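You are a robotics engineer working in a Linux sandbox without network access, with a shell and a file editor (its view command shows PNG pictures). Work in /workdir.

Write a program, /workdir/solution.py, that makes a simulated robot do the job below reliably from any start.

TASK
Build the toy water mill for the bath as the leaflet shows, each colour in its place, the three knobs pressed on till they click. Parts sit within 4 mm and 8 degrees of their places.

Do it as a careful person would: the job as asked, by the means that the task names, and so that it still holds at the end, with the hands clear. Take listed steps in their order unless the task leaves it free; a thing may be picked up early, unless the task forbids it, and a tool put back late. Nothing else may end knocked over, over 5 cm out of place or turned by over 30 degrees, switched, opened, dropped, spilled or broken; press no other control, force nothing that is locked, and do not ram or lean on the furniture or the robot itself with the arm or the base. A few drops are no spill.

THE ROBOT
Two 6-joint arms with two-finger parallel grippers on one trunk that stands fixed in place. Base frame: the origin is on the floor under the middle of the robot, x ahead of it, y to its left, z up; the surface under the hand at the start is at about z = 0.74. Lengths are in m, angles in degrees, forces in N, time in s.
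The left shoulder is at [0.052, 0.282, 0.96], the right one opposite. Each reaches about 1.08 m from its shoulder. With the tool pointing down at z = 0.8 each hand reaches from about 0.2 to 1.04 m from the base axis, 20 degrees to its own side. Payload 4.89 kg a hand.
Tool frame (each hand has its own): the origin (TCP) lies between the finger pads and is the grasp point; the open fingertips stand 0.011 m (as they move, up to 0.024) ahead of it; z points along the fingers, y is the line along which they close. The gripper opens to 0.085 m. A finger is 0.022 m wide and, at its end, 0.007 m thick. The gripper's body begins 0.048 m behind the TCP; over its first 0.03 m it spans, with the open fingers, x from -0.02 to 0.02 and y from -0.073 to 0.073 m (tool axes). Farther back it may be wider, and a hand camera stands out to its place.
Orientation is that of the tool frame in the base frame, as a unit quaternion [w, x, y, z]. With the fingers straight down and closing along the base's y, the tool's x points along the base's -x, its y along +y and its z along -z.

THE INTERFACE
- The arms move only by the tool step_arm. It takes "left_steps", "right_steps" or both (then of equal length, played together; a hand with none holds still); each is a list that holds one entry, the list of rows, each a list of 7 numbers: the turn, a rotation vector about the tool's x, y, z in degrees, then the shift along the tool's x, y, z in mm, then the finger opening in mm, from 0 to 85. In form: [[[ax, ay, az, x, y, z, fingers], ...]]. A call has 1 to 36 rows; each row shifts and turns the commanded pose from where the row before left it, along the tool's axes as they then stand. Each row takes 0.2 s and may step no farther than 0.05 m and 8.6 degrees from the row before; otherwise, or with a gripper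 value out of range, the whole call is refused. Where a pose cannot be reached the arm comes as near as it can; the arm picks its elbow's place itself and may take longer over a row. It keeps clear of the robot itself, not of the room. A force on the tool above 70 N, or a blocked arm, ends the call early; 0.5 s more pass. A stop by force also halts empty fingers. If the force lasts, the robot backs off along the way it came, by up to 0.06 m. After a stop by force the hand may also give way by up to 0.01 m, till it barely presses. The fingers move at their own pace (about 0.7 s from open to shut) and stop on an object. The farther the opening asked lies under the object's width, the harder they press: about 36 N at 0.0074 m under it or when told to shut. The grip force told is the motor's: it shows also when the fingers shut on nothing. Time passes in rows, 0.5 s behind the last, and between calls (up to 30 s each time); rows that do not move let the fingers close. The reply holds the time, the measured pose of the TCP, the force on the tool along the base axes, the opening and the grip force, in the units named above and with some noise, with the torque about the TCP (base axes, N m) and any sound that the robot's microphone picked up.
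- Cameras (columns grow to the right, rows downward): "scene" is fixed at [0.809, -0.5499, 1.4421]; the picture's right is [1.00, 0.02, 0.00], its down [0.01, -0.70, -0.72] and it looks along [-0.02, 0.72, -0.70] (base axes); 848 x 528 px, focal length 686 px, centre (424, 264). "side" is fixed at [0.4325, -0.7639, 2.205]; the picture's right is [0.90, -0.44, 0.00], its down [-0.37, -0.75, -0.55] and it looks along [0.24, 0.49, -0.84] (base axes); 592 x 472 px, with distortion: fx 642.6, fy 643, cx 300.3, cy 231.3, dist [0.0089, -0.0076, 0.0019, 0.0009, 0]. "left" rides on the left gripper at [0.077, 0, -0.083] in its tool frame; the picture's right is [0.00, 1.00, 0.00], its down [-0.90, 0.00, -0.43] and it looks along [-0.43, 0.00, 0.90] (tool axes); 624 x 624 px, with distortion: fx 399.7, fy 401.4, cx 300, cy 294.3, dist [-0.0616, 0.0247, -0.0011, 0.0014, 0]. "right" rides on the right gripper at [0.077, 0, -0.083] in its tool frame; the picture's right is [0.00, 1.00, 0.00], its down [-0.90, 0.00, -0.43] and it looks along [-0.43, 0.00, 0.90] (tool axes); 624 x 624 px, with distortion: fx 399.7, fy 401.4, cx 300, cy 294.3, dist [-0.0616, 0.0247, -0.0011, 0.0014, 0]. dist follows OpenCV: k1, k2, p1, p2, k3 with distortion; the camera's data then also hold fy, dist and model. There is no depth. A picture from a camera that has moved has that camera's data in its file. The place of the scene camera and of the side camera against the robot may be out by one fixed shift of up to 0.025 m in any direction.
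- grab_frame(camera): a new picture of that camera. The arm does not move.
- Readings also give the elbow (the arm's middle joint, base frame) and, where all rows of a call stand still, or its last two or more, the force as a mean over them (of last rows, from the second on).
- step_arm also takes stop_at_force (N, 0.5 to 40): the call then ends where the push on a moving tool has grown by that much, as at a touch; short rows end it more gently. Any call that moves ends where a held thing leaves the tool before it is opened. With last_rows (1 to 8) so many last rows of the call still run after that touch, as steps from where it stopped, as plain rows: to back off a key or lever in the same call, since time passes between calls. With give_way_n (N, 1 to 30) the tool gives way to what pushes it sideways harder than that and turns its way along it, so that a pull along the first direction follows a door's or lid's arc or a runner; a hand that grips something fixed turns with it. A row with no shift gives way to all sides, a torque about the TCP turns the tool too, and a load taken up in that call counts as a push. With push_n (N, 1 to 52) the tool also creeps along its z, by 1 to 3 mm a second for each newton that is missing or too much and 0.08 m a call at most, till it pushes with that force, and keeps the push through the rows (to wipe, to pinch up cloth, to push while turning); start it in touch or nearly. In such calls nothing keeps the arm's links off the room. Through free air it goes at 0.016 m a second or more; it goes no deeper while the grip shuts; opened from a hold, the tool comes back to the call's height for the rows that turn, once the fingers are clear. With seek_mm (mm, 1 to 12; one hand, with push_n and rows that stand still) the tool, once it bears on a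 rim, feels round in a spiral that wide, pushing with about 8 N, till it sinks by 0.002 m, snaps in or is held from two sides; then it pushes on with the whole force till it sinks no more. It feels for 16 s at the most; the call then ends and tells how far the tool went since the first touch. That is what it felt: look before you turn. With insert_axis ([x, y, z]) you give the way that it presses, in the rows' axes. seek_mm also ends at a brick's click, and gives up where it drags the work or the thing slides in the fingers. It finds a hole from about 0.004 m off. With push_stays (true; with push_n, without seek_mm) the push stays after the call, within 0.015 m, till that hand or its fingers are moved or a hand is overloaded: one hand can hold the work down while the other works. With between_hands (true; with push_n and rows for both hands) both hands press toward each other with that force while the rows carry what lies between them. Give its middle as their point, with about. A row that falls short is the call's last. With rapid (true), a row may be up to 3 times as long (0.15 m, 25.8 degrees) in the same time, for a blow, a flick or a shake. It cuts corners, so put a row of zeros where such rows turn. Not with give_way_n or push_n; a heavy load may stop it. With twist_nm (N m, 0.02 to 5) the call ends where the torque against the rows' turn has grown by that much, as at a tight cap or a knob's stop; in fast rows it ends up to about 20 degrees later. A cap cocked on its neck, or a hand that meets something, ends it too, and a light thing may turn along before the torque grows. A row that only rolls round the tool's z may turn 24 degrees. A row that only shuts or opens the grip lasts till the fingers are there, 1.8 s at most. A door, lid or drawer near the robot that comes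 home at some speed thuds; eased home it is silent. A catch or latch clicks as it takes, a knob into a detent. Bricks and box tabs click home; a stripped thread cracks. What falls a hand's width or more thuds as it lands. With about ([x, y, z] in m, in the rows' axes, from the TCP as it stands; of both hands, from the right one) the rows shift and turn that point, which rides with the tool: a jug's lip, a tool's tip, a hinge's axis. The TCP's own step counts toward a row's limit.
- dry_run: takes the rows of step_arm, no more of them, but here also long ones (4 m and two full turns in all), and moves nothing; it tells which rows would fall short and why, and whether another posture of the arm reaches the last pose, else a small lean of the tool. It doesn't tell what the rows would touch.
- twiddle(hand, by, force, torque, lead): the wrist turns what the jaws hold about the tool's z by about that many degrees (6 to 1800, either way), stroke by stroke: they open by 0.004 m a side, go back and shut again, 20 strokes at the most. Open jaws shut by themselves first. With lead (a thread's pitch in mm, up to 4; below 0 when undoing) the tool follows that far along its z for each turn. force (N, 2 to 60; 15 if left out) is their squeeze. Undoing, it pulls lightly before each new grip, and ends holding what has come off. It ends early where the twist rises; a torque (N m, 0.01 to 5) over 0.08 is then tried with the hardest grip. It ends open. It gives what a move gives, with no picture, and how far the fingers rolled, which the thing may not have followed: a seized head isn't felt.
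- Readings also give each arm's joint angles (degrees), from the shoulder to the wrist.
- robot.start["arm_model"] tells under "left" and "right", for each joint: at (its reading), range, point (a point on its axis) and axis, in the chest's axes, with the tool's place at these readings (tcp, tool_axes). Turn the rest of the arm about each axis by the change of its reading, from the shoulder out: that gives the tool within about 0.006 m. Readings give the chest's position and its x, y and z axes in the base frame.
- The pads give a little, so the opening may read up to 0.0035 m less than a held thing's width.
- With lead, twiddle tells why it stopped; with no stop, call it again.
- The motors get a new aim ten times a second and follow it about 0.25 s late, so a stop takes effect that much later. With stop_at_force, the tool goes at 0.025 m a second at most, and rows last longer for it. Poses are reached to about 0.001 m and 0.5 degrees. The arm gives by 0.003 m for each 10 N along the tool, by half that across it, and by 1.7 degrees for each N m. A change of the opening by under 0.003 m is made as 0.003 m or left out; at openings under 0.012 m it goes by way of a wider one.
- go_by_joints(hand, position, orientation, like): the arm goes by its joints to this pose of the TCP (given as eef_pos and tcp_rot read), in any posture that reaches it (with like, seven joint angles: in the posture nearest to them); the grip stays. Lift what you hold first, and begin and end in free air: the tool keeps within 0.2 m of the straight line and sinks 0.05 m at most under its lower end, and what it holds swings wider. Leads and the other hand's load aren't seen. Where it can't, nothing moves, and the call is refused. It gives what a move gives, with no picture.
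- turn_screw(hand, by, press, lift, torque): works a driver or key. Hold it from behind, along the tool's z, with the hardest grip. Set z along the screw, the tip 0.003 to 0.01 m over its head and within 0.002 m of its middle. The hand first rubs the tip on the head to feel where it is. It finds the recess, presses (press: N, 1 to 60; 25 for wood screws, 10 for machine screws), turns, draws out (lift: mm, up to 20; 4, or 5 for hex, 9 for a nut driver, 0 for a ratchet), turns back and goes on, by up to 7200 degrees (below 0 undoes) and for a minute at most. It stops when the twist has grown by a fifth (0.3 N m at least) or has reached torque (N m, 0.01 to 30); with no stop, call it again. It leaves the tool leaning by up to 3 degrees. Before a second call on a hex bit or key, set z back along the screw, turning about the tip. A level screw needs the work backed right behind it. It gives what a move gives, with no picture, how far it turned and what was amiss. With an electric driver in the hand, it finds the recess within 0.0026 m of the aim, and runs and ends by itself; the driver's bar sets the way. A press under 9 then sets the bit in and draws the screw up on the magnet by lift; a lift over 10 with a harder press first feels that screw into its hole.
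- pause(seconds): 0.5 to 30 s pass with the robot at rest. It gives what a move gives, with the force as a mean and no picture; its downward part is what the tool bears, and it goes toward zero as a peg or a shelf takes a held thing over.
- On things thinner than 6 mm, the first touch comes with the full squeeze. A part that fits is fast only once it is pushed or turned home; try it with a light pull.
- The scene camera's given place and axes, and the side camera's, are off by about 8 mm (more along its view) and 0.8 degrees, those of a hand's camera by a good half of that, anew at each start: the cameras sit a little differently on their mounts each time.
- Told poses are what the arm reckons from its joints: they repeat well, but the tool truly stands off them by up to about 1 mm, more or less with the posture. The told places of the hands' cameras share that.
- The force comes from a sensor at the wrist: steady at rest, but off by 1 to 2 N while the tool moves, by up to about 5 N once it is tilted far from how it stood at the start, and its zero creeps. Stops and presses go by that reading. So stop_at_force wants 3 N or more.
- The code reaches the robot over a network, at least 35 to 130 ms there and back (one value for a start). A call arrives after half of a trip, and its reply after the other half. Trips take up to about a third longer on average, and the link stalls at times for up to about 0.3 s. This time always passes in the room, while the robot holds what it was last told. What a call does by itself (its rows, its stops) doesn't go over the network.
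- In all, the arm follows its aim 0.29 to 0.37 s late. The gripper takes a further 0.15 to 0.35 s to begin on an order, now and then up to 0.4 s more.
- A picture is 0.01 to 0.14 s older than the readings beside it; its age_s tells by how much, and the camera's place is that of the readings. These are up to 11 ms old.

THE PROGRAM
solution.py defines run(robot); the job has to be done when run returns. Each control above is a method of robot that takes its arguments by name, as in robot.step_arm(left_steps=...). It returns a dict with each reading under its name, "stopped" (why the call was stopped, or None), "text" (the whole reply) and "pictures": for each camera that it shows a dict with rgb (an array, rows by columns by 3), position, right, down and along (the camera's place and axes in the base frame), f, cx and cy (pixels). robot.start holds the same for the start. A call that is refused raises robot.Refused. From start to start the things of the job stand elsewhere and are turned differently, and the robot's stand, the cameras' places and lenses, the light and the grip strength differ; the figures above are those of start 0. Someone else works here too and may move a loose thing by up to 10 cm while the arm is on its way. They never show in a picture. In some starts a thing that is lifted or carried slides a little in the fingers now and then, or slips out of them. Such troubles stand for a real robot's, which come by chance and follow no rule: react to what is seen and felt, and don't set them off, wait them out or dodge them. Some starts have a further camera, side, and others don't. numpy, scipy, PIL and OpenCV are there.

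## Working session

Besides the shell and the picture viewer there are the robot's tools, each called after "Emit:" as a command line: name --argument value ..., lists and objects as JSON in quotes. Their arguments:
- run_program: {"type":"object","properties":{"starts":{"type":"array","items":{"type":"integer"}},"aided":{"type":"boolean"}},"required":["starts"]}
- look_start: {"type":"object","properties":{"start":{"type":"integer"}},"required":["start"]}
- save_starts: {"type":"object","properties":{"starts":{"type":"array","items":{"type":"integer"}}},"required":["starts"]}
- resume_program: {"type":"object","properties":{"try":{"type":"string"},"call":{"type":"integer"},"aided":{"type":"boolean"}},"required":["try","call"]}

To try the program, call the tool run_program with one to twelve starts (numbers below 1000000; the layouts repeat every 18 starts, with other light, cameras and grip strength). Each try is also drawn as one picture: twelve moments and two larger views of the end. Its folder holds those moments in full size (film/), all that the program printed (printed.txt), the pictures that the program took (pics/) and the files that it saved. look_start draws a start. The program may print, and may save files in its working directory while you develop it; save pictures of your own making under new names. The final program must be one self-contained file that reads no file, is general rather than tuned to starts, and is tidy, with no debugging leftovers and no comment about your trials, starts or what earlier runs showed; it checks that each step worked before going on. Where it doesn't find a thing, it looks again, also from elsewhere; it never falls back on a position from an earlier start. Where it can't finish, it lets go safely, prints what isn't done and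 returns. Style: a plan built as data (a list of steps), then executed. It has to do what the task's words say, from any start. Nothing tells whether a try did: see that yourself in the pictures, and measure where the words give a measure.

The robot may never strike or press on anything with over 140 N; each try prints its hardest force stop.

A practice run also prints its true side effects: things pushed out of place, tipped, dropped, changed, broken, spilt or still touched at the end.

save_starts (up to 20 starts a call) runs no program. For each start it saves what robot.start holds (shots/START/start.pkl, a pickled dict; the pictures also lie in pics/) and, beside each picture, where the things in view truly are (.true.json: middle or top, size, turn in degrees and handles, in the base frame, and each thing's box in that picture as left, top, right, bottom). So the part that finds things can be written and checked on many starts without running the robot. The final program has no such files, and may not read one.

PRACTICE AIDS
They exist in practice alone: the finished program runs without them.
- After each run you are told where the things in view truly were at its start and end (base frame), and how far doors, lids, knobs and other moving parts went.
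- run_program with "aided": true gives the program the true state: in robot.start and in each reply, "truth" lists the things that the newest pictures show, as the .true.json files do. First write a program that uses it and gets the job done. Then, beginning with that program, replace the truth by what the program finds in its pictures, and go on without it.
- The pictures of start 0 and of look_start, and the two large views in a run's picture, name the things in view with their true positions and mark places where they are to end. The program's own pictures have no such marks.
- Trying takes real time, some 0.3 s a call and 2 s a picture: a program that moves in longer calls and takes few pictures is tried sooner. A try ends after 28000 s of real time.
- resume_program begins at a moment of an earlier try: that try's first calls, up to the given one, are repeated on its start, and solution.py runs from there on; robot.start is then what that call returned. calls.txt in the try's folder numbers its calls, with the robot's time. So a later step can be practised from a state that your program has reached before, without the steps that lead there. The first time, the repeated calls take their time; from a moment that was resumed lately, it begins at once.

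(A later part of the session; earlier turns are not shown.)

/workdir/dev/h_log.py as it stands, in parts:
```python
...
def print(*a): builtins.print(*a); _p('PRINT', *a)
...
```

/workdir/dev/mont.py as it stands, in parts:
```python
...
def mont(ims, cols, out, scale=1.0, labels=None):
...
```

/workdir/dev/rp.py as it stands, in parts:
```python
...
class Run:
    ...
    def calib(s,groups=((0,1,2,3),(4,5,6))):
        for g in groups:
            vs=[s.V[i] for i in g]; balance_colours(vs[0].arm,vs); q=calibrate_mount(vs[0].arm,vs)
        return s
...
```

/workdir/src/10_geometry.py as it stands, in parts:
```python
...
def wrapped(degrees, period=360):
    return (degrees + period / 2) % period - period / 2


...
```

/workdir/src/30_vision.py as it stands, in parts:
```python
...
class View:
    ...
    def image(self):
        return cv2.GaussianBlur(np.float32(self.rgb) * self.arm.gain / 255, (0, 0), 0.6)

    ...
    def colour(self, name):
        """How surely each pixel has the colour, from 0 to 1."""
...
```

```bash
cd /workdir/runs; sed -n 268,460p 014_start14/out.txt | grep -v "^    fit\|check" | cut -c1-200
```

```text
PUT_DOWN  real 345
  #143 t343 l n8  [ 762.3 -259.4  794.1] F [1.42, 0.39, 1.11] w 58.0  g-p [ 0.  -0.2 -0.1]
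  #144 LOOK left pic 48
    held pink wheel 8/92 d [0. 0. 0. 0. 0. 0.] true-est [ 11.01  -2.25 -21.44] tilt 60 yaw -95.0
  #145 t345 l n4 6 [ 762.6 -259.2  794.1] F [1.7, 0.5, 1.7] w 58.0 stopped in row 2 (left hand): TOUCH g-p [ -0.3  -0.4 -13. ]
PUT_DOWN  real 349
  #146 t350 l n21  [657.7 100.1 794.9] F [1.33, -1.01, 3.62] w 58.0  g-p [-0.4  0.3 -0.9]
  #147 LOOK left pic 49
    OFF small funnel 21 [0.763, -0.089, 0.758] 0 -149.0
    held pink wheel 10/92 d [0. 0. 0. 0. 0. 0.] true-est [ 11.62  -1.7  -22.24] tilt 60 yaw -96.0
  #148 t351 l n4 6 [657.4 100.  795. ] F [1.1, -0.9, 2.2] w 58.0 stopped in row 2 (left hand): TOUCH g-p [ -0.1   0.4 -13.9]
PUT_DOWN  real 356
  #149 t353 l n7  [657.6 205.4 795. ] F [0.94, 0.24, 0.51] w 58.0  g-p [-0.3 -0.  -1. ]
  #150 LOOK left pic 50
    held pink wheel 12/92 d [0. 0. 0. 0. 0. 0.] true-est [ 11.71  -1.12 -22.34] tilt 60 yaw -96.0
  #151 t354 l n4 6 [657.6 205.3 795.1] F [1.2, 0.1, 1.0] w 58.0 stopped in row 2 (left hand): TOUCH g-p [ -0.3   0.1 -14. ]
PUT_DOWN  real 360
PRINT Trouble: there is no room to set the pink wheel down
PUT_DOWN  real 360
  #152 t360 l n25  [ 841.9 -176.8  795.9] F [1.18, 0.35, 0.74] w 58.0  g-p [ 0.8  0.6 -1.9]
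  #153 LOOK left pic 51
    held pink wheel 7/92 d [0. 0. 0. 0. 0. 0.] true-est [ 11.44  -1.81 -22.23] tilt 60 yaw -96.0
  #154 t361 l n4 6 [ 841.8 -176.3  794.8] F [0.7, 1.0, 1.5] w 58.0 stopped in row 2 (left hand): TOUCH g-p [  0.9   0.1 -13.7]
PUT_DOWN  real 368
  #155 t363 l n7  [ 762.  -258.1  792.9] F [1.2, 0.5, 0.8] w 50.8 stopped in row 6 (left hand): the held thing left the tool; the commanded pose is now the measured one g-p [ 0.3 -1.5  1.1]
SURVEY  real 369
  #156 t365 l n9  [ 762.  -258.4  880.7] F [0.61, 0.64, 0.4] w 50.8  g-p [ 1.  -0.5  1. ]
  #157 t370 l n22  [709.2 171.1 988.2] F [0.09, 0.64, 0.13] w 84.8  g-p [ 0.8 -1.1  1.8]
  #158 LOOK left pic 52
  #159 t373 l n8  [ 810.1  190.4 1019.5] F [0.59, 0.44, 0.45] w 44.7  g-p [-0.1 -0.4  0.5]
  #160 LOOK left pic 53
  #161 t376 l n11  [ 810.3  390.4 1019.7] F [0.76, 0.45, 0.85] w 84.8  g-p [-0.3 -0.4  0.3]
  #162 LOOK left pic 54
  #163 t378 l n8  [700.2 429.6 990. ] F [0.01, 0.4, 0.26] w 44.7  g-p [-0.2  0.4  0. ]
  #164 LOOK left pic 55
  #165 t381 l n11  [ 519.6  500.3 1039.6] F [-0.14, -0.02, 0.15] w 44.7  g-p [ 0.4 -0.3  0.4]
  #166 t386 r n20  [ 699.7 -130.5  990.1] F [0.24, 0.02, 0.25] w 85.3  g-p [ 0.3  0.5 -0.1]
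  #167 LOOK right pic 56
  #168 t388 r n8  [ 810.2 -150.4 1020. ] F [0.94, 0.29, -0.05] w 45.2  g-p [-0.2  0.4  0. ]
  #169 LOOK right pic 57
  #170 t391 r n10  [ 800.6  -30.1 1019.6] F [1.12, -0.29, 0.58] w 85.3  g-p [-0.6  0.1  0.4]
  #171 LOOK right pic 58
TRACK_DOWN  real 390
    find pink wheel ('71/104', array([ 834.3, -224.5,  765.4]), array([0.36, 0.59, 0.72]), 'true-est [0.66 0.46 0.62] tilt 75 yaw -101.0') 3.9s
INSPECT  real 394
  #172 t401 r n13  [ 783.5 -224.6  873.6] F [1.13, -0.02, 0.65] w 85.3  g-p [0.1 0.1 0.5]
  #173 LOOK right pic 59
  #174 t406 r n22  [ 856.3 -270.1  873.7] F [-0.69, -0.3, 0.48] w 85.3  g-p [-0.5 -0.3  0.4]
  #175 LOOK right pic 60
  #176 t413 r n33  [ 855.9 -192.3  878.3] F [0.4, -0.8, 0.1] w 85.3 
  #177 t416 r n8  [ 855.7 -179.   877.3] F [0.42, -1.02, 0.17] w 85.3  g-p [-0.1  0.2  0.1]
  #178 LOOK right pic 61
    find pink wheel None 1.9s
TRACK_DOWN  real 409
    find small funnel ('87/95', array([763.8, -89.4, 756.8]), array([ 0.06, -0.02,  1.  ]), 'true-est [-0.76  0.45  1.21] tilt 0 yaw -149.0') 5.1s
INSPECT  real 414
  #179 t428 r n22  [712.9 -89.9 872.6] F [1.47, 0.16, 0.12] w 85.3  g-p [0.1 0.5 0.2]
  #180 LOOK right pic 62
  #181 t433 r n23  [ 785.2 -135.1  873. ] F [-0.61, -1.05, 0.37] w 85.3  g-p [-0.  -0.3 -0.2]
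  #182 LOOK right pic 63
  #183 t441 r n33  [785.7 -56.8 872. ] F [0.5, -0.7, -0.4] w 85.3 
  #184 t443 r n8  [785.7 -44.3 871.2] F [0.4, -0.27, 0.16] w 85.3  g-p [-0.7  0.5  0. ]
  #185 LOOK right pic 64
    find small funnel ('182/236', array([762.8, -89.4, 758. ]), array([ 0., -0.,  1.]), 'true-est [0.22 0.45 0.04] tilt 0 yaw -149.0') 4.3s
  #186 t453 r n28  [ 520.2 -480.4 1039.8] F [0.36, -0.47, 0.03] w 85.3  g-p [-0.2  0.4  0.2]
  #187 t457 l n13  [720.2 619.2 999.7] F [0.28, 0.34, 0.07] w 84.8  g-p [-0.2  0.8  0.3]
  #188 LOOK left pic 65
  #189 t459 l n9  [ 829.7  560.3 1010. ] F [0.66, 0.92, 1.05] w 44.7  g-p [ 0.3 -0.3  0. ]
  #190 LOOK left pic 66
  #191 t464 l n22  [ 900.   380.2 1000. ] F [0.35, 1.05, 0.15] w 84.8  g-p [ 0.  -0.2  0. ]
  #192 LOOK left pic 67
  #193 t469 l n20  [ 519.7  499.  1040. ] F [0.26, 0.87, 0.08] w 84.8  g-p [0.3 1.  0. ]
  #194 t472 r n11  [ 700.3 -399.6 1000.3] F [0.22, -0.24, 0.21] w 85.3  g-p [-0.3 -0.4 -0.3]
  #195 LOOK right pic 68
  #196 t475 r n9  [ 840.2 -339.4 1010.1] F [1.27, -0.29, -0.04] w 45.2  g-p [-0.2 -0.6 -0.1]
  #197 LOOK right pic 69
INSPECT  real 452
  #198 t479 r n18  [ 519.4 -478.9 1040. ] F [0.21, -0.17, 0.1] w 45.2  g-p [ 0.6 -1.1  0. ]
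  #199 t485 l n24  [821.7 157.9 907.5] F [0.77, 1.03, 0.21] w 84.8  g-p [-0.1  0.3 -1.3]
  #200 LOOK left pic 70
  #201 t490 l n22  [893.3 112.  888.2] F [-0.08, 0.57, 0.45] w 84.8  g-p [ 0.1  0.8 -0.3]
  #202 LOOK left pic 71
  #203 t497 l n33  [894.4 191.1 912.1] F [0.1, 0.4, -0.3] w 84.8 
  #204 t500 l n8  [894.1 204.4 912.2] F [0.13, 0.07, -0.42] w 84.8  g-p [-0.4 -0.3  0.2]
  #205 LOOK left pic 72
TRACK_DOWN  real 467
    find pink wheel ('161/210', array([ 834.4, -224.2,  766.1]), array([0.  , 0.85, 0.53]), 'true-est [ 0.56  0.25 -0.08] tilt 75 yaw -101.0') 9.0s
INSPECT  real 476
  #206 t514 l n26  [ 520.6  500.7 1041. ] F [0.13, 0.16, 0.0] w 84.8  g-p [-0.6 -0.7 -1. ]
  #207 t519 r n21  [ 782.4 -224.3  874.9] F [1.4, -0.18, 0.12] w 85.3  g-p [ 1.3  0.1 -0.1]
  #208 LOOK right pic 73
  #209 t525 r n22  [ 855.4 -270.1  874.3] F [-0.79, -0.5, 0.43] w 85.3  g-p [ 0.5 -0.1  0.5]
  #210 LOOK right pic 74
  #211 t532 r n33  [ 855.6 -192.   877.9] F [0.8, -0.3, -0.2] w 85.3 
  #212 t534 r n8  [ 855.6 -179.   877.5] F [0.52, -0.39, -0.16] w 85.3  g-p [0.1 0.4 0.6]
  #213 LOOK right pic 75
    find pink wheel ('163/226', array([ 834.7, -224.4,  766. ]), array([-0.  ,  0.86,  0.52]), 'true-est [ 0.34  0.43 -0.02] tilt 75 yaw -101.0') 2.7s
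PERFORM pink wheel call 213 real 496
TAKE pink wheel right cost 6.7 w 58 bite 16 -20/45>38/45 real 511
  #214 t558 r n29  [ 835.3 -223.   873.3] F [0.39, -0.18, 0.13] w 70.5  g-p [ 0.3 -0.5 -1. ]
  #215 LOOK right pic 76
PRINT Trouble: the pink wheel isn't where it was
SURVEY  real 521
  #216 t563 r n23  [ 520.9 -480.4 1040.2] F [0.8, -0.5, 0.14] w 70.5  g-p [-0.9  0.4 -0.2]
  #217 t568 l n20  [711.  170.7 989.6] F [-0.56, 0.85, 0.16] w 84.8  g-p [-1.  -0.7  0.4]
  #218 LOOK left pic 77
  #219 t570 l n8  [ 810.8  190.6 1019.8] F [0.74, 0.56, -0.26] w 44.7  g-p [-0.8 -0.6  0.2]
  #220 LOOK left pic 78
  #221 t573 l n11  [ 809.7  390.4 1020.6] F [0.43, 1.0, 0.41] w 84.8  g-p [ 0.3 -0.4 -0.6]
  #222 LOOK left pic 79
  #223 t576 l n8  [699.5 429.9 989.7] F [0.14, 0.85, 0.14] w 44.7  g-p [0.5 0.1 0.3]
  #224 LOOK left pic 80
  #225 t578 l n11  [ 519.6  499.  1039.5] F [0.16, 0.52, 0.29] w 44.7  g-p [0.4 1.  0.5]
  #226 t583 r n20  [ 699.7 -130.3  989.7] F [0.92, -0.48, 0.41] w 85.3  g-p [0.3 0.3 0.3]
  #227 LOOK right pic 81
  #228 t586 r n8  [ 809.3 -149.8 1019.4] F [1.6, -0.08, -0.23] w 45.2  g-p [ 0.7 -0.2  0.6]
  #229 LOOK right pic 82
  #230 t588 r n10  [ 800.4  -30.1 1019.9] F [0.94, -0.27, 0.14] w 85.3  g-p [-0.4  0.1  0.1]
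  #231 LOOK right pic 83
TRACK_DOWN  real 544
    find pink wheel ('91/100', array([ 834.5, -224.3,  766.1]), array([0.44, 0.86, 0.26]), 'true-est [ 0.53  0.28 -0.11] tilt 75 yaw -101.0') 4.5s
INSPECT  real 549
  #232 t599 r n13  [ 783.5 -224.1  874.8] F [1.42, 0.09, 0.45] w 85.3  g-p [ 0.3 -0.2  0.1]
  #233 LOOK right pic 84
  #234 t604 r n22  [ 855.7 -270.7  874.9] F [-0.23, -0.51, 0.18] w 85.3  g-p [ 0.2  0.5 -0. ]
  #235 LOOK right pic 85
  #236 t612 r n33  [ 856.1 -191.4  878. ] F [0.9, 0.0, -0.4] w 85.3 
  #237 t614 r n8  [ 855.4 -179.1  878.4] F [0.69, -0.47, 0.36] w 85.3  g-p [ 0.4  0.5 -0.3]
  #238 LOOK right pic 86
    find pink wheel ('159/229', array([ 834.7, -224.3,  766.2]), array([-0.  ,  0.85,  0.53]), 'true-est [ 0.31  0.3  -0.16] tilt 75 yaw -101.0') 2.6s
PERFORM pink wheel call 238 real 565
TAKE pink wheel right cost 6.7 w 58 bite 16 -20/46>38/45 real 589
  #239 t640 r n29  [ 835.8 -222.9  872.2] F [0.02, -0.27, 0.18] w 70.5  g-p [-0.2 -0.5  0.1]
  #240 LOOK right pic 87
PRINT Trouble: the pink wheel isn't where it was
SURVEY  real 602
  #241 t643 r n9  [ 835.8 -222.9  877.6] F [0.25, -0.21, -0.29] w 70.5  g-p [-0.1 -0.2 -0.3]
  #242 t648 r n22  [ 519.6 -479.1 1040.3] F [0.35, -0.42, 0.12] w 70.5  g-p [ 0.4 -0.9 -0.3]
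  #243 t653 l n20  [710.9 170.7 990.6] F [-0.11, 1.38, 0.22] w 84.8  g-p [-0.9 -0.7 -0.6]
  #244 LOOK left pic 88
  #245 t655 l n8  [ 810.1  189.8 1020.3] F [0.17, 0.94, 0.17] w 44.7  g-p [-0.1  0.2 -0.3]
  #246 LOOK left pic 89
  #247 t658 l n11  [ 809.5  390.2 1019.9] F [0.08, 0.81, 0.42] w 84.8  g-p [ 0.5 -0.2  0.1]
  #248 LOOK left pic 90
  #249 t660 l n8  [700.  429.3 989.9] F [-0.05, 0.59, 0.57] w 44.7  g-p [0.  0.7 0.1]
  #250 LOOK left pic 91
  #251 t663 l n11  [ 520.   500.1 1039.9] F [-0.08, 1.02, 0.58] w 45.2  g-p [ 0.  -0.1  0.1]
  #252 t668 r n20  [ 701.4 -130.5  989.5] F [0.74, -0.35, 0.28] w 85.3  g-p [-1.4  0.5  0.5]
  #253 LOOK right pic 92
  #254 t670 r n7  [ 809.8 -150.4 1019.8] F [1.52, 0.0, 0.65] w 45.2  g-p [0.2 0.4 0.2]
  #255 LOOK right pic 93
  #256 t673 r n10  [ 800.6  -30.7 1019.7] F [1.04, -0.44, 0.28] w 85.3  g-p [-0.6  0.7  0.3]
  #257 LOOK right pic 94
```

```bash
cd /workdir/runs; grep -n -A2 "LOOK right pic 76\|LOOK right pic 87" 014_start14/out.txt | cut -c1-220; grep -n "fit pink wheel" 014_start14/out.txt | sed -n 5,16p | cut -c1-220; echo; grep -n -A150 "FORCED DROP red knob" 014_start9/out.txt | grep -v "^[0-9]*-  #" | cut -c1-220
```

```text
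386:  #215 LOOK right pic 76
387-    fit pink wheel v1 27/96 cov 0.26 at [ 834.9 -224.   766.1] d [ 0.25  0.38 -0.01  0.    0.   -0.11] true-est [ 0.09  0.05 -0.06] tilt 75 yaw -101.0
388-PRINT Trouble: the pink wheel isn't where it was
--
438:  #240 LOOK right pic 87
439-    fit pink wheel v1 54/98 cov 0.31 at [ 835.  -224.1  766.1] d [ 0.3   0.22  0.05 -0.    0.01 -0.41] true-est [ 0.01  0.08 -0.12] tilt 75 yaw -101.0
440-PRINT Trouble: the pink wheel isn't where it was
492:    fit pink wheel v1 47/93 cov 0.27 at [ 835.1 -224.3  766.1] d [ 0.42  0.09  0.04 -0.01  0.   -0.2 ] true-est [-0.08  0.28 -0.11] tilt 75 yaw -101.0
568:    fit pink wheel v1 22/95 cov 0.23 at [ 834.9 -224.2  766.1] d [ 0.21  0.19 -0.02  0.   -0.   -0.12] true-est [ 0.09  0.22 -0.05] tilt 75 yaw -101.0
621:    fit pink wheel v1 51/97 cov 0.28 at [ 834.8 -224.2  766.1] d [ 0.27  0.13  0.05 -0.    0.   -0.11] true-est [ 0.15  0.24 -0.12] tilt 75 yaw -101.0
673:    fit pink wheel v1 52/96 cov 0.30 at [ 835.2 -224.2  766.1] d [ 0.52  0.21  0.05 -0.    0.   -0.14] true-est [-0.16  0.24 -0.12] tilt 75 yaw -101.0
749:    fit pink wheel v1 50/94 cov 0.31 at [ 834.9 -224.2  766.1] d [ 0.39  0.15  0.04 -0.    0.   -0.34] true-est [ 0.07  0.16 -0.11] tilt 75 yaw -101.0
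826:    fit pink wheel v1 56/97 cov 0.32 at [ 835.  -224.3  766.1] d [ 0.44  0.1   0.05 -0.    0.   -0.04] true-est [ 0.04  0.31 -0.12] tilt 75 yaw -101.0

647:FORCED DROP red knob row 11
649-   at [893.   39.1 910.3]
651-PRINT Trouble: the red knob slipped out of the fingers
652-SURVEY  real 763
668-    fit base v7 675/767 cov 0.91 at [896.6 135.3 768. ] d [ 0.67  0.32  0.02  0.01 -0.   -0.55] true-est [-0.61  0.65 -0.02] tilt 0 yaw -90.0
669-    check red wheel True v7 50/75 cov 0.78 off [ 0.74 -0.28 -0.9 ] true-est [-0.6  -0.06 -0.13] tilt 1 yaw -90.0
670-    check yellow wheel True v7 57/60 cov 0.89 off [ 0.12  0.33 -0.81] true-est [ 0.52  0.32 -0.2 ] tilt 9 yaw -90.0
671-    check buoy True v7 126/128 cov 0.59 off [0.02 0.19 0.06] true-est [ 0.81 -0.76  0.43] tilt 0 yaw -91.0
672-    check left orange pillar True v7 134/145 cov 0.67 off [-0.41  0.46 -0.22] true-est [-0.7   0.2   0.18] tilt 0 yaw -169.0
673-    check middle orange pillar True v7 129/146 cov 0.58 off [-1.08  0.62  1.23] true-est [ 0.46  0.04 -1.25] tilt 0 yaw -110.0
674-    check purple pillar True v7 74/125 cov 0.58 off [-0.56  0.09  0.46] true-est [ 1.45  0.57 -0.46] tilt 0 yaw -168.0
675-    check long bridge True v7 402/519 cov 0.91 off [2.05 1.12 0.06] true-est [-0.16  0.65 -0.09] tilt 0 yaw -89.0
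676-    check pink wheel True v7 105/116 cov 0.86 off [-0.04 -0.48 -0.52] true-est [ 0.12  0.07 -0.51] tilt 9 yaw -90.0
677-    check spinner False v7 34/48 cov 0.47 off [ 3.62  2.97 -0.79] true-est [ 0.22 -0.43  0.79] tilt 0 yaw -89.0
678-INSPECT  real 783
688-    check spinner False v3 75/124 cov 0.45 off [ 3.62  2.97 -0.79] true-est [ 0.22 -0.43  0.79] tilt 0 yaw -89.0
689-    check small funnel True v7 66/72 cov 0.87 off [-0.2   0.81  0.01] true-est [-0.2  -0.06 -0.02] tilt 0 yaw 61.0
690-    fit short bridge v7 151/155 cov 0.98 at [ 686.  -118.7  744.4] d [ 0.05 -0.09  0.44  0.04  0.01 -0.02] true-est [ 1.03  0.72 -0.44] tilt 0 yaw -74.0
691-    fit green pillar v7 281/316 cov 0.94 at [849.  -40.5 786.6] d [-0.19 -0.09  0.06 -0.   -0.    0.18] true-est [-0.01  0.46 -0.56] tilt 0 yaw -102.0
692-    fit green pillar v7 232/239 cov 0.93 at [903.5 -36.2 786.2] d [-0.08  0.02 -0.32 -0.01  0.   -2.12] true-est [ 0.45  0.24 -0.18] tilt 0 yaw -109.0
693-    fit large funnel v7 98/107 cov 0.89 at [768.6 325.6 762. ] d [ 0.    0.11 -0.04  0.    0.    0.62] true-est [-0.63  0.4   0.04] tilt 0 yaw -101.0
694-    fit sieve v7 77/77 cov 0.99 at [758.8 476.6 753.1] d [ 0.08 -0.    0.05  0.    0.   -0.26] true-est [-0.76  0.44 -0.05] tilt 0 yaw -92.0
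695-    fit white knob v7 101/124 cov 0.92 at [797.  204.  750.4] d [-0.08  0.01 -0.03 -0.   -0.   -0.47] 
696-    fit white knob v7 114/140 cov 0.90 at [769.2  90.8 750.3] d [-0.22  0.   -0.08  0.    0.    0.92] 
697-TRACK_DOWN  real 812
698-    find red knob ('97/108', array([896.8,  36.1, 862.3]), array([ 0.04, -0.07,  1.  ]), '') 6.9s
699-INSPECT  real 819
708-    find red knob ('138/144', array([897. ,  35.9, 863.3]), array([-0.05,  0.01,  1.  ]), '') 4.3s
709-    fit red knob v3 80/135 cov 0.81 at [896.9  33.6 861.3] d [ 1.37 -0.81 -3.55  4.22 -0.89  0.17] 
710-TRACK_DOWN  real 846
711-    find spinner ('49/56', array([896.3,  36.3, 842.3]), array([ 0.02, -0.  ,  1.  ]), 'true-est [ 0.72 -0.32  0.74] tilt 0 yaw -89.0') 4.7s
712-INSPECT  real 850
721-    find spinner ('111/143', array([896.6,  36.2, 843.9]), array([-0.02,  0.01, -1.  ]), 'true-est [ 0.45 -0.22 -0.95] tilt 0 yaw -89.0') 7.5s
722-PERFORM spinner call 381 real 881
723-TAKE spinner left cost 8.6 w 52 bite 1 -23/90>-22/90 real 882
726-    fit spinner v1 42/44 cov 0.13 at [896.7  36.6 843.9] d [ 0.19  0.42 -0.01  0.01 -0.01  0.84] true-est [ 0.26 -0.64 -0.93] tilt 0 yaw -89.0
727-PRINT Trouble: the spinner isn't where it was
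728-SURVEY  real 888
745-    fit base v7 685/770 cov 0.91 at [896.6 135.5 767.9] d [-0.    0.13 -0.06 -0.    0.   -0.14] true-est [-0.61  0.52  0.06] tilt 0 yaw -90.0
746-    check red wheel True v7 62/81 cov 0.79 off [ 0.64 -0.49 -1.24] true-est [-0.62  0.01  0.3 ] tilt 1 yaw -90.0
747-    check yellow wheel True v7 53/58 cov 0.90 off [ 0.02  0.42 -0.67] true-est [ 0.74  0.1  -0.27] tilt 9 yaw -90.0
748-    check buoy True v7 126/133 cov 0.60 off [ 0.3  -0.02 -0.17] true-est [ 0.74 -0.79  0.73] tilt 0 yaw -91.0
749-    check left orange pillar True v7 139/151 cov 0.68 off [-0.27  0.39 -0.54] true-est [-1.09  0.14  0.6 ] tilt 0 yaw -169.0
750-    check middle orange pillar True v7 122/137 cov 0.57 off [-0.88  0.5   0.89] true-est [ 0.27  0.03 -0.83] tilt 0 yaw -110.0
751-    check purple pillar True v7 80/110 cov 0.56 off [0.67 0.8  0.36] true-est [ 0.47 -0.28 -0.3 ] tilt 0 yaw -168.0
752-    check long bridge True v7 417/522 cov 0.85 off [ 0.88  0.25 -0.08] true-est [-0.48  0.56  0.14] tilt 0 yaw -89.0
753-    check pink wheel True v7 104/114 cov 0.85 off [-0.32 -0.58 -0.61] true-est [-0.    0.05 -0.32] tilt 9 yaw -90.0
754-    check small funnel True v7 70/75 cov 0.87 off [-0.46  0.78 -0.02] true-est [-0.14 -0.09  0.08] tilt 0 yaw 61.0
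755-    fit short bridge v7 157/158 cov 0.98 at [ 685.9 -118.8  744.4] d [-0.12 -0.06  0.42  0.04  0.01  0.02] true-est [ 1.14  0.79 -0.42] tilt 0 yaw -74.0
756-    fit green pillar v7 294/315 cov 0.94 at [849.  -40.4 786.5] d [-0.    0.06 -0.04 -0.01  0.    1.69] true-est [-0.01  0.4  -0.46] tilt 0 yaw -102.0
757-    fit green pillar v7 220/227 cov 0.91 at [903.3 -36.3 786.2] d [-0.29 -0.02 -0.33 -0.01  0.   -3.75] true-est [ 0.74  0.26 -0.17] tilt 0 yaw -109.0
758-    fit large funnel v7 103/104 cov 0.87 at [768.6 325.4 762. ] d [-0.02 -0.17 -0.04 -0.    0.   -1.68] true-est [-0.61  0.57  0.04] tilt 0 yaw -101.0
759-    fit sieve v7 70/70 cov 0.99 at [758.6 476.7 753.1] d [-0.18  0.18  0.11  0.01  0.   -0.94] true-est [-0.58  0.27 -0.11] tilt 0 yaw -92.0
760-    fit red knob v7 46/96 cov 0.80 at [894.3  33.6 861.1] d [-2.56  0.03 -0.16 -0.   -0.   14.9 ] 
761-    fit white knob v7 116/131 cov 0.95 at [796.9 204.  750.5] d [-0.06 -0.02  0.13  0.   -0.    1.24] 
762-    fit white knob v7 108/139 cov 0.90 at [769.4  90.9 750.3] d [ 0.2   0.07 -0.1   0.    0.    0.58] 
763-TRACK_DOWN  real 912
764-    find spinner ('55/61', array([896.2,  35.9, 843.3]), array([-0.06,  0.01,  1.  ]), 'true-est [ 0.79  0.09 -0.32] tilt 0 yaw -89.0') 9.3s
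765-INSPECT  real 921
775-    find spinner ('101/137', array([896.8,  36.1, 843.7]), array([ 0.02, -0.03,  1.  ]), 'true-est [ 0.22 -0.14 -0.67] tilt 0 yaw -89.0') 4.1s
776-PERFORM spinner call 408 real 952
777-PERFORM red knob call 408 real 953
778-TAKE red knob right cost 10.5 w 22 bite 2.5 -42/-82>37/15 real 953
782-    fit red knob v1 27/55 cov 0.50 at [897.1  36.  861. ] d [ 2.75  2.36 -0.06 -0.    0.    4.75] 
783-PRINT Trouble: the red knob isn't where it was
784-SURVEY  real 964
```

```bash
cd /workdir; cat src/15_parts.py src/20_hand.py; cat dev/last.py
```

```text
# ---------------------------------------------------------------------------------------------
# The kit, and the plan of its leaflet.
# ---------------------------------------------------------------------------------------------

TABLE = 740.0
PLATE_TOP, BRIDGE_THICKNESS, PILLAR_BODY, SPIGOT, SPINNER_HEIGHT = 14.0, 8.0, 74.0, 8.0, 14.0
FORK_HEIGHT, AXLE_HEIGHT = 42.0, 35.0
BUOY_PEG = (88.0, -44.0, PLATE_TOP)
LEAFLET_WIDTH = 420.0


@dataclass(frozen=True)
class Grip:
    """Where the pads take a part: their middle, the line along which they close, and the width."""
    middle: tuple
    across: tuple
    width: float


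@dataclass(frozen=True, eq=False)
class Shape:
    """A part's body, the turns that leave it as it is, its grips and its main axis.

    A turned part looks the same at any angle about that axis; one that spins may stand at any angle about it.
    """
    mesh: Mesh
    twins: np.ndarray
    grips: tuple = ()
    axis: tuple = (0, 0, 1)
    turned: bool = False
    spins: bool = False

    @cached_property
    def rests(self):
        """The ways in which it can lie on a level top at z = 0, the upright one first."""
        hull, centre, sides = self.mesh.hull, self.mesh.mass_centre, []
        for plane in sorted(np.unique(np.round(hull.equations, 5), axis=0), key=lambda plane: plane[2]):
            rest = shift(z=-plane[3]) @ swing(plane[:3], -Z)
            corners = apply(rest, hull.points[hull.vertices])
            foot, rolling = corners[corners[:, 2] < 0.05], 20 * self.turned * np.cross(Z, rest[:3, 2])
            foot = cv2.convexHull(np.float32(np.vstack([foot - rolling, foot + rolling])[:, :2]))
            *over, height = apply(rest, centre)
            steady = cv2.pointPolygonTest(foot, over, True) > 0.12 * height
            downs = self.twins[:, :3, :3] @ plane[:3]
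            if steady and all((downs @ other).max() < 0.985 for other, _ in sides):
                sides.append((plane[:3], rest))
        return [shift(*-apply(rest, self.mesh.middle)[:2]) @ rest for _, rest in sides]


def turns(axis, count):
    return np.array([turn(axis, 360 * k / count) for k in range(count)])


def round_shape(pieces, grips, plain=()):
    """A turned part, gripped at these (height, width) pairs or, if it is short enough, by its ends."""
    mesh = Mesh(pieces, plain)
    grips = [Grip((0, 0, height), (0, 1, 0), width) for height, width in grips]
    if mesh.high[2] < 60:
        grips.append(Grip(tuple(mesh.middle), (0, 0, 1), mesh.high[2]))
    return Shape(mesh, turns(Z, 24), tuple(grips), turned=True)


def peg(x, y, z):
    return apply(shift(x, y, z), lathe([(0, 0), (5.9, 0), (5.9, 15.5), (4.5, 17), (0, 17)], 14))


def fork(x, z):
    side = [(18, 0), (10.5, FORK_HEIGHT), (6.5, FORK_HEIGHT), (3.5, FORK_HEIGHT - 4), (3.5, AXLE_HEIGHT - 3)]
    cheek = side + [(-across, up) for across, up in side[::-1]]
    return [apply(shift(x, 0, z) @ turn(X, 90), prism(cheek, low, low + 6)) for low in (18, -24)]


def base():
    def rim(inset, z):
        corners = zip([(99, 29.2), (-99, 29.2), (-99, -29.2), (99, -29.2)], range(0, 360, 90))
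        return level(np.vstack([circle(35.7 - inset, 7, centre, first, 90) for centre, first in corners]), z)

    rims = [rim(0, 6.8), rim(0, PLATE_TOP - 2), rim(2, PLATE_TOP)]
    plate = skin([rims[0] * Z, *rims, rims[-1] * Z])
    pegs = [peg(x, 0, PLATE_TOP) for x in (-100, 0, 100)] + [peg(*BUOY_PEG)]
    foot = box((-100, -30, 0), (100, 30, 6.8))
    return Shape(Mesh([plate, *pegs, *fork(-50, PLATE_TOP), *fork(50, PLATE_TOP)], [foot]), turns(Z, 1))


def bridge(half_length, holes, forks, middle):
    edge = [(-half_length, -25), (half_length, -25), (half_length, 25), (-half_length, 25)]
    plate = prism(edge, 0, BRIDGE_THICKNESS, [circle(radius, 18, (x, 0)) for x, radius in holes])
    cheeks = [cheek for x in forks for cheek in fork(x, BRIDGE_THICKNESS)]
    grips = tuple(Grip((middle, 0, BRIDGE_THICKNESS / 2), (0, side, 0), 50) for side in ((1, -1) if forks else (1,)))
    twins = turns(Z, 1) if forks else with_flips(turns(Z, 2), BRIDGE_THICKNESS / 2)
    return Shape(Mesh([plate, *cheeks]), twins, grips, (1, 0, 0))


def with_flips(twins, height):
    return np.vstack([twins, twins @ shift(z=height) @ turn(X, 180) @ shift(z=-height)])


def wheel():
    paddles = [apply(spoke, box((3, -14.8, -1), (28.8, 14.8, 1))) for spoke in turns(Y, 6)]
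    disc = lathe([(0, 15), (19.8, 15), (19.8, 16.5), (0, 16.5)], 24)
    axle = apply(turn(X, 90), lathe([(0, -29), (3, -29), (3, 29), (0, 29)], 10))
    mesh = Mesh(paddles + [apply(turn(X, side), disc) for side in (90, -90)], [axle])
    grips = Grip((0, 0, 0), (1, 0, 0), 57.6), Grip((0, 0, 0), (0, 1, 0), 58), Grip((0, 0, 14), (0, 1, 0), 33)
    return Shape(mesh, with_flips(turns(Y, 6), 0), grips, (0, 1, 0), spins=True)


def spinner():
    hub = lathe([(6.5, 0), (11.2, 0), (11.2, SPINNER_HEIGHT), (6.5, SPINNER_HEIGHT), (6.5, 0)])
    blades = [apply(spoke, box((10, -1, 1.3), (25.8, 1, 12.7))) for spoke in turns(Z, 4)]
    grips = (Grip((0, 0, SPINNER_HEIGHT / 2), (0, 1, 0), 51.6),)
    return Shape(Mesh([hub, *blades]), with_flips(turns(Z, 4), SPINNER_HEIGHT / 2), grips, spins=True)


def pillar(height):
    profile = [(0, 0), (10.8, 0), (10.8, PILLAR_BODY), (5.9, PILLAR_BODY), (5.9, height - 1.5), (4.4, height)]
    return round_shape([lathe(profile + [(0, height)])], [(60, 21.6)])


def funnel(neck, radius, band, height):
    outside = [(0, 0), (11, 0), (11, SPIGOT), (neck, SPIGOT), (radius, band), (radius, height)]
    inside = [(radius - 2, height), (radius - 2, height - 6), (3, SPIGOT + 3), (0, SPIGOT + 3)]
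    return round_shape([lathe(outside + inside, 32)], [((band + height) / 2, 2 * radius)])


def buoy():
    body = lathe([(0, 0), (13.9, 0), (13.9, 19.2), (9.9, 26), (0, 26)])
    lamp = lathe([(0, 36), (6.5, 36), (6.45, 42.7), (2, 47), (0, 47)])
    return round_shape([body, lamp], [(11, 27.8)], [lathe([(0, 26.01), (9.9, 26.01), (6.5, 35.99), (0, 35.99)])])


def knob():
    profile = [(0, 0), (10.8, 0), (10.8, 14.5), (9.4, 17.7), (6.2, 19.8), (2.5, 20.8), (0, 20.8)]
    return round_shape([lathe(profile)], [(10, 21.6)])


def sieve():
    profile = [(0, 0), (25, 0), (25, 3), (7, 3), (7, 24.5), (5.5, 26), (0, 26)]
    return round_shape([lathe(profile, 32)], [(16, 14), (1.5, 50)])


def leaflet():
    board = apply(turn(X, -30), box((-LEAFLET_WIDTH / 2, 0, 0), (LEAFLET_WIDTH / 2, 3, 300)))
    return Shape(Mesh([board]), turns(Z, 1))


WHEEL, KNOB = wheel(), knob()
# Each kind's colour and shape, in the order in which they are looked for: the large ones first.
KINDS = {
    "leaflet": ("white", leaflet()),
    "base": ("blue", base()),
    "long bridge": ("yellow", bridge(120, [(-100, 6.8), (-50, 7), (0, 6.8), (50, 12.5), (100, 6.8)], [-50], -40)),
    "short bridge": ("red", bridge(70, [(-50, 6.8), (0, 12.5), (50, 6.8)], [], 0)),
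    "purple pillar": ("purple", pillar(108)),
    "orange pillar": ("orange", pillar(98)),
    "green pillar": ("green", pillar(93)),
    "red wheel": ("red", WHEEL),
    "yellow wheel": ("yellow", WHEEL),
    "pink wheel": ("pink", WHEEL),
    "large funnel": ("blue", funnel(16.1, 28, 32, 44)),
    "small funnel": ("green", funnel(15.6, 20, 25, 36)),
    "buoy": ("red", buoy()),
    "spinner": ("teal", spinner()),
    "sieve": ("white", sieve()),
    "red knob": ("red", KNOB),
    "white knob": ("white", KNOB),
}


@dataclass(frozen=True)
class Step:
    """One part to add: its place in the base's frame, and the parts that take it."""
    name: str
    kind: str
    place: tuple
    on: tuple
    clicks: bool = False


LOWER_DECK = PLATE_TOP + PILLAR_BODY + BRIDGE_THICKNESS
UPPER_DECK = LOWER_DECK + PILLAR_BODY + BRIDGE_THICKNESS
PLAN = [
    Step("red wheel", "red wheel", (-50, 0, PLATE_TOP + AXLE_HEIGHT), ("base",)),
    Step("yellow wheel", "yellow wheel", (50, 0, PLATE_TOP + AXLE_HEIGHT), ("base",)),
    Step("buoy", "buoy", BUOY_PEG, ("base",)),
    Step("left orange pillar", "orange pillar", (-100, 0, PLATE_TOP), ("base",)),
    Step("middle orange pillar", "orange pillar", (0, 0, PLATE_TOP), ("base",)),
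    Step("purple pillar", "purple pillar", (100, 0, PLATE_TOP), ("base",)),
    Step("long bridge", "long bridge", (0, 0, LOWER_DECK - BRIDGE_THICKNESS),
         ("left orange pillar", "middle orange pillar", "purple pillar")),
    Step("pink wheel", "pink wheel", (-50, 0, LOWER_DECK + AXLE_HEIGHT), ("long bridge",)),
    Step("spinner", "spinner", (100, 0, LOWER_DECK), ("purple pillar",)),
    Step("small funnel", "small funnel", (50, 0, LOWER_DECK - SPIGOT), ("long bridge",)),
    Step("red knob", "red knob", (100, 0, LOWER_DECK + SPINNER_HEIGHT), ("purple pillar",), clicks=True),
    Step("left green pillar", "green pillar", (-100, 0, LOWER_DECK), ("left orange pillar",)),
    Step("middle green pillar", "green pillar", (0, 0, LOWER_DECK), ("middle orange pillar",)),
    Step("short bridge", "short bridge", (-50, 0, UPPER_DECK - BRIDGE_THICKNESS),
         ("left green pillar", "middle green pillar")),
    Step("left white knob", "white knob", (-100, 0, UPPER_DECK), ("left green pillar",), clicks=True),
    Step("middle white knob", "white knob", (0, 0, UPPER_DECK), ("middle green pillar",), clicks=True),
    Step("large funnel", "large funnel", (-50, 0, UPPER_DECK - SPIGOT), ("short bridge",)),
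    Step("sieve", "sieve", (-50, 0, UPPER_DECK + 26), ("large funnel",)),
]
PLACES = {"base": (0, 0, 0), **{step.name: step.place for step in PLAN}}


@dataclass(eq=False)
class Part:
    """One piece of the kit, and its pose as far as that is known."""
    kind: str
    pose: np.ndarray = None

    def __post_init__(self):
        self.colour, self.shape = KINDS[self.kind]
        self.mesh = self.shape.mesh

    @property
    def middle(self):
        return apply(self.pose, self.mesh.middle)

    def points(self, spacing):
        return apply(self.pose, self.mesh.surface(spacing)[0])

    def is_at(self, place):
        """Whether it lies at the place, but for its symmetry."""
        axes = (place @ self.shape.twins)[:, :3, :3] @ self.shape.axis
        askew = angle(axes, self.pose[:3, :3] @ self.shape.axis).min()
        return norm(self.middle - apply(place, self.mesh.middle)) < 3.5 and askew < 7

    def levelled(self, pose, rests):
        """The pose turned about the part's middle into the nearest of these rests, and its height in that rest."""
        frames = [rest @ inverse(twin) for rest in rests for twin in self.shape.twins]
        rest = max(frames, key=lambda frame: frame[2, :3] @ pose[2, :3])
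        righting = step_between(np.eye(4), swing(pose[:3, :3] @ rest[2, :3], Z))
        return moved(pose, righting, apply(pose, self.mesh.middle)), rest[2, 3]

    def laid(self, pose):
        """The pose made to lie truly on the table."""
        pose, height = self.levelled(pose, self.shape.rests)
        return raised(pose, TABLE + height - pose[2, 3])

    def settled(self, pose):
        """The pose laid on the table, unless it leans on something or lies on top of it."""
        laid = self.laid(pose)
        corners = self.mesh.corners
        return laid if np.abs(apply(laid, corners) - apply(pose, corners))[:, 2].max() < 4 else pose


# ---------------------------------------------------------------------------------------------
# The hand, in its tool frame.
# ---------------------------------------------------------------------------------------------

DOWN = turn(Y, 180)
NOMINAL_MOUNT = shift(76.9, 0, -83) @ turn(Y, -25.51) @ turn(Z, 90)
PAD_LENGTH, PAD_HALF_WIDTH, PAD_THICKNESS = 37.5, 11.0, 7.5
PALM, BODY = ((-11, -18, -70), (11, 18, -47)), ((-24, -40, -100), (24, 40, -58))
REAR = [((-62, -45, -175), (42, 45, -78)), ((20, -22, -120), (100, 22, -64)), ((-55, -55, -300), (55, 55, -175))]
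# Edges that the hand's camera sees against the table: two ends, and the direction that leads outward.
# A finger's edges are measured from the middle of its pad's tip.
FINGER_EDGES = [((-11, 0, -35), (-11, 0, -7), -Y), ((-7, 0.13, 0), (5, 0.13, 0), -Y),
                ((9.12, 1, -1.2), (9.12, 5, -1.2), X), ((7, 13.3, -12), (7, 13.3, -30), Y)]
PALM_EDGES = [((8.93, 9, -48), (8.93, 14.5, -48), X), ((8.05, 6.5, -48), (5.35, 1.5, -48), X - Y / 2)]


def tip_reach(opening):
    """How far the fingertips stand ahead of the TCP: they swing on links as they close."""
    return np.sqrt(57.5 ** 2 - (opening / 2 - 5.7) ** 2) - 33.0


def finger_boxes(opening):
    """One finger (the one at +y) as boxes: pad, its holder, and the links."""
    inner, tip = opening / 2, tip_reach(opening)
    return [((-PAD_HALF_WIDTH, inner, tip - PAD_LENGTH), (PAD_HALF_WIDTH, inner + PAD_THICKNESS, tip)),
            ((-8, inner + 7, tip - 40), (8, inner + 14, tip - 8)),
            ((-20, inner + 1, tip - 58), (20, inner + 15, tip - 37)),
            ((-14, inner + 7, tip - 58), (14, inner + 32, tip - 40)),
            ((-20, 6 + inner * 0.3, -85), (20, 54 + inner * 0.45, tip - 56))]


def mirrored(low, high):
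    return (low[0], -high[1], low[2]), (high[0], -low[1], high[2])


@lru_cache(maxsize=None)
def hand_meshes(opening):
    """What of the hand can hide things from its camera."""
    pad, *links = finger_boxes(opening)
    finger = [pad] + [(np.subtract(low, 1), np.add(high, 1)) for low, high in links]
    return [Mesh([box(*corners) for corners in finger]), Mesh([box(*mirrored(*corners)) for corners in finger]),
            Mesh([box(*PALM), box(*BODY)])]


@lru_cache(maxsize=None)
def hand_points(opening):
    """Points on the hand that can meet something from above, densest at the fingertips."""
    pad, holder, *links = finger_boxes(opening)
    fingers = [(pad, 4), (holder, 7)] + [(link, 10) for link in links]
    boxes = fingers + [(mirrored(*corners), spacing) for corners, spacing in fingers]
    boxes += [(PALM, 7), (BODY, 12)] + [(corners, 18) for corners in REAR]
    points = []
    for (low, high), spacing in boxes:
        axes = [np.linspace(a, b, int(np.ceil((b - a) / spacing)) + 1) for a, b in zip(low, high)]
        grid = np.stack(np.meshgrid(*axes), -1).reshape(-1, 3)
        points.append(grid[np.isclose(grid[:, 2], high[2]) | np.isclose(grid[:, 0], low[0])
                           | np.isclose(grid[:, 0], high[0])])
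    return np.vstack(points)


def hand_edges(opening):
    """Points on the edges of the hand that its camera sees, and the directions that lead outward."""
    tip = np.array([0, opening / 2, tip_reach(opening)])
    lines = [(np.linspace(a, b, 12) + tip, out) for a, b, out in FINGER_EDGES]
    lines += [(np.linspace(a, b, 12), out) for a, b, out in PALM_EDGES if opening > 35]
    points, out = np.vstack([line for line, _ in lines]), np.repeat([out for _, out in lines], 12, axis=0)
    along = np.repeat([line[-1] - line[0] for line, _ in lines], 12, axis=0)
    across = unit(np.cross(along, points - NOMINAL_MOUNT[:3, 3]))
    across *= np.sign(np.sum(across * out, 1))[:, None]
    return np.vstack([points, points * [1, -1, 1]]), np.vstack([across, across * [1, -1, 1]])
from rp import *
# montage of the last close looks at a lost part
ims=[]
for a in sys.argv[1:]:
    R=Run(a); ims+=[R.img(i)[0:500,40:580] for i in (-3,-2,-1)]
mont(ims,3,'/workdir/view/a.png',0.8)
```

```bash
cd /workdir/dev; cat > t1.py <<'E'
from rp import *
R=Run('014_start14').calib()
ims=[]
for i in (45,46,76,87):
    v=R.V[i]
    a=np.uint8(np.clip(v.image[...,::-1],0,1)**0.6*255)[150:560,100:510]
    b=cv2.cvtColor(np.uint8(v.colour('pink')*255),cv2.COLOR_GRAY2BGR)[150:560,100:510]
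    ims+=[a,b]
    h,s,val=v.hsv
    m=(np.abs(wrapped(h-345))<40)&(s>0.2); m[:150]=0
    print(i,v.arm.gain,[np.percentile(x[m],[10,30,50,70,90]).round(2) for x in (wrapped(h),s,val)])
mont(ims,4,'/workdir/view/a.png',1)
E
python3 t1.py
```

```text
45 [1.   1.06 1.26] [array([-15.91,  -8.91,   4.6 ,  21.14,  24.08]), array([0.36, 0.5 , 0.57, 0.64, 0.77]), array([0.01, 0.06, 0.07, 0.46, 0.69])]
46 [1.   1.06 1.26] [array([-8.11, -6.34, -4.66,  8.25, 22.8 ]), array([0.33, 0.51, 0.54, 0.56, 0.66]), array([0.02, 0.08, 0.36, 0.41, 0.48])]
76 [0.93 0.92 1.  ] [array([-23.57,  -6.12,   1.28,   7.54,  20.2 ]), array([0.23, 0.32, 0.42, 0.58, 0.83]), array([0.12, 0.47, 0.57, 0.7 , 0.86])]
87 [0.93 0.92 1.  ] [array([-36.27, -13.42,  -2.73,   6.39,  19.45]), array([0.21, 0.27, 0.37, 0.49, 0.82]), array([0.11, 0.45, 0.56, 0.71, 0.89])]
```

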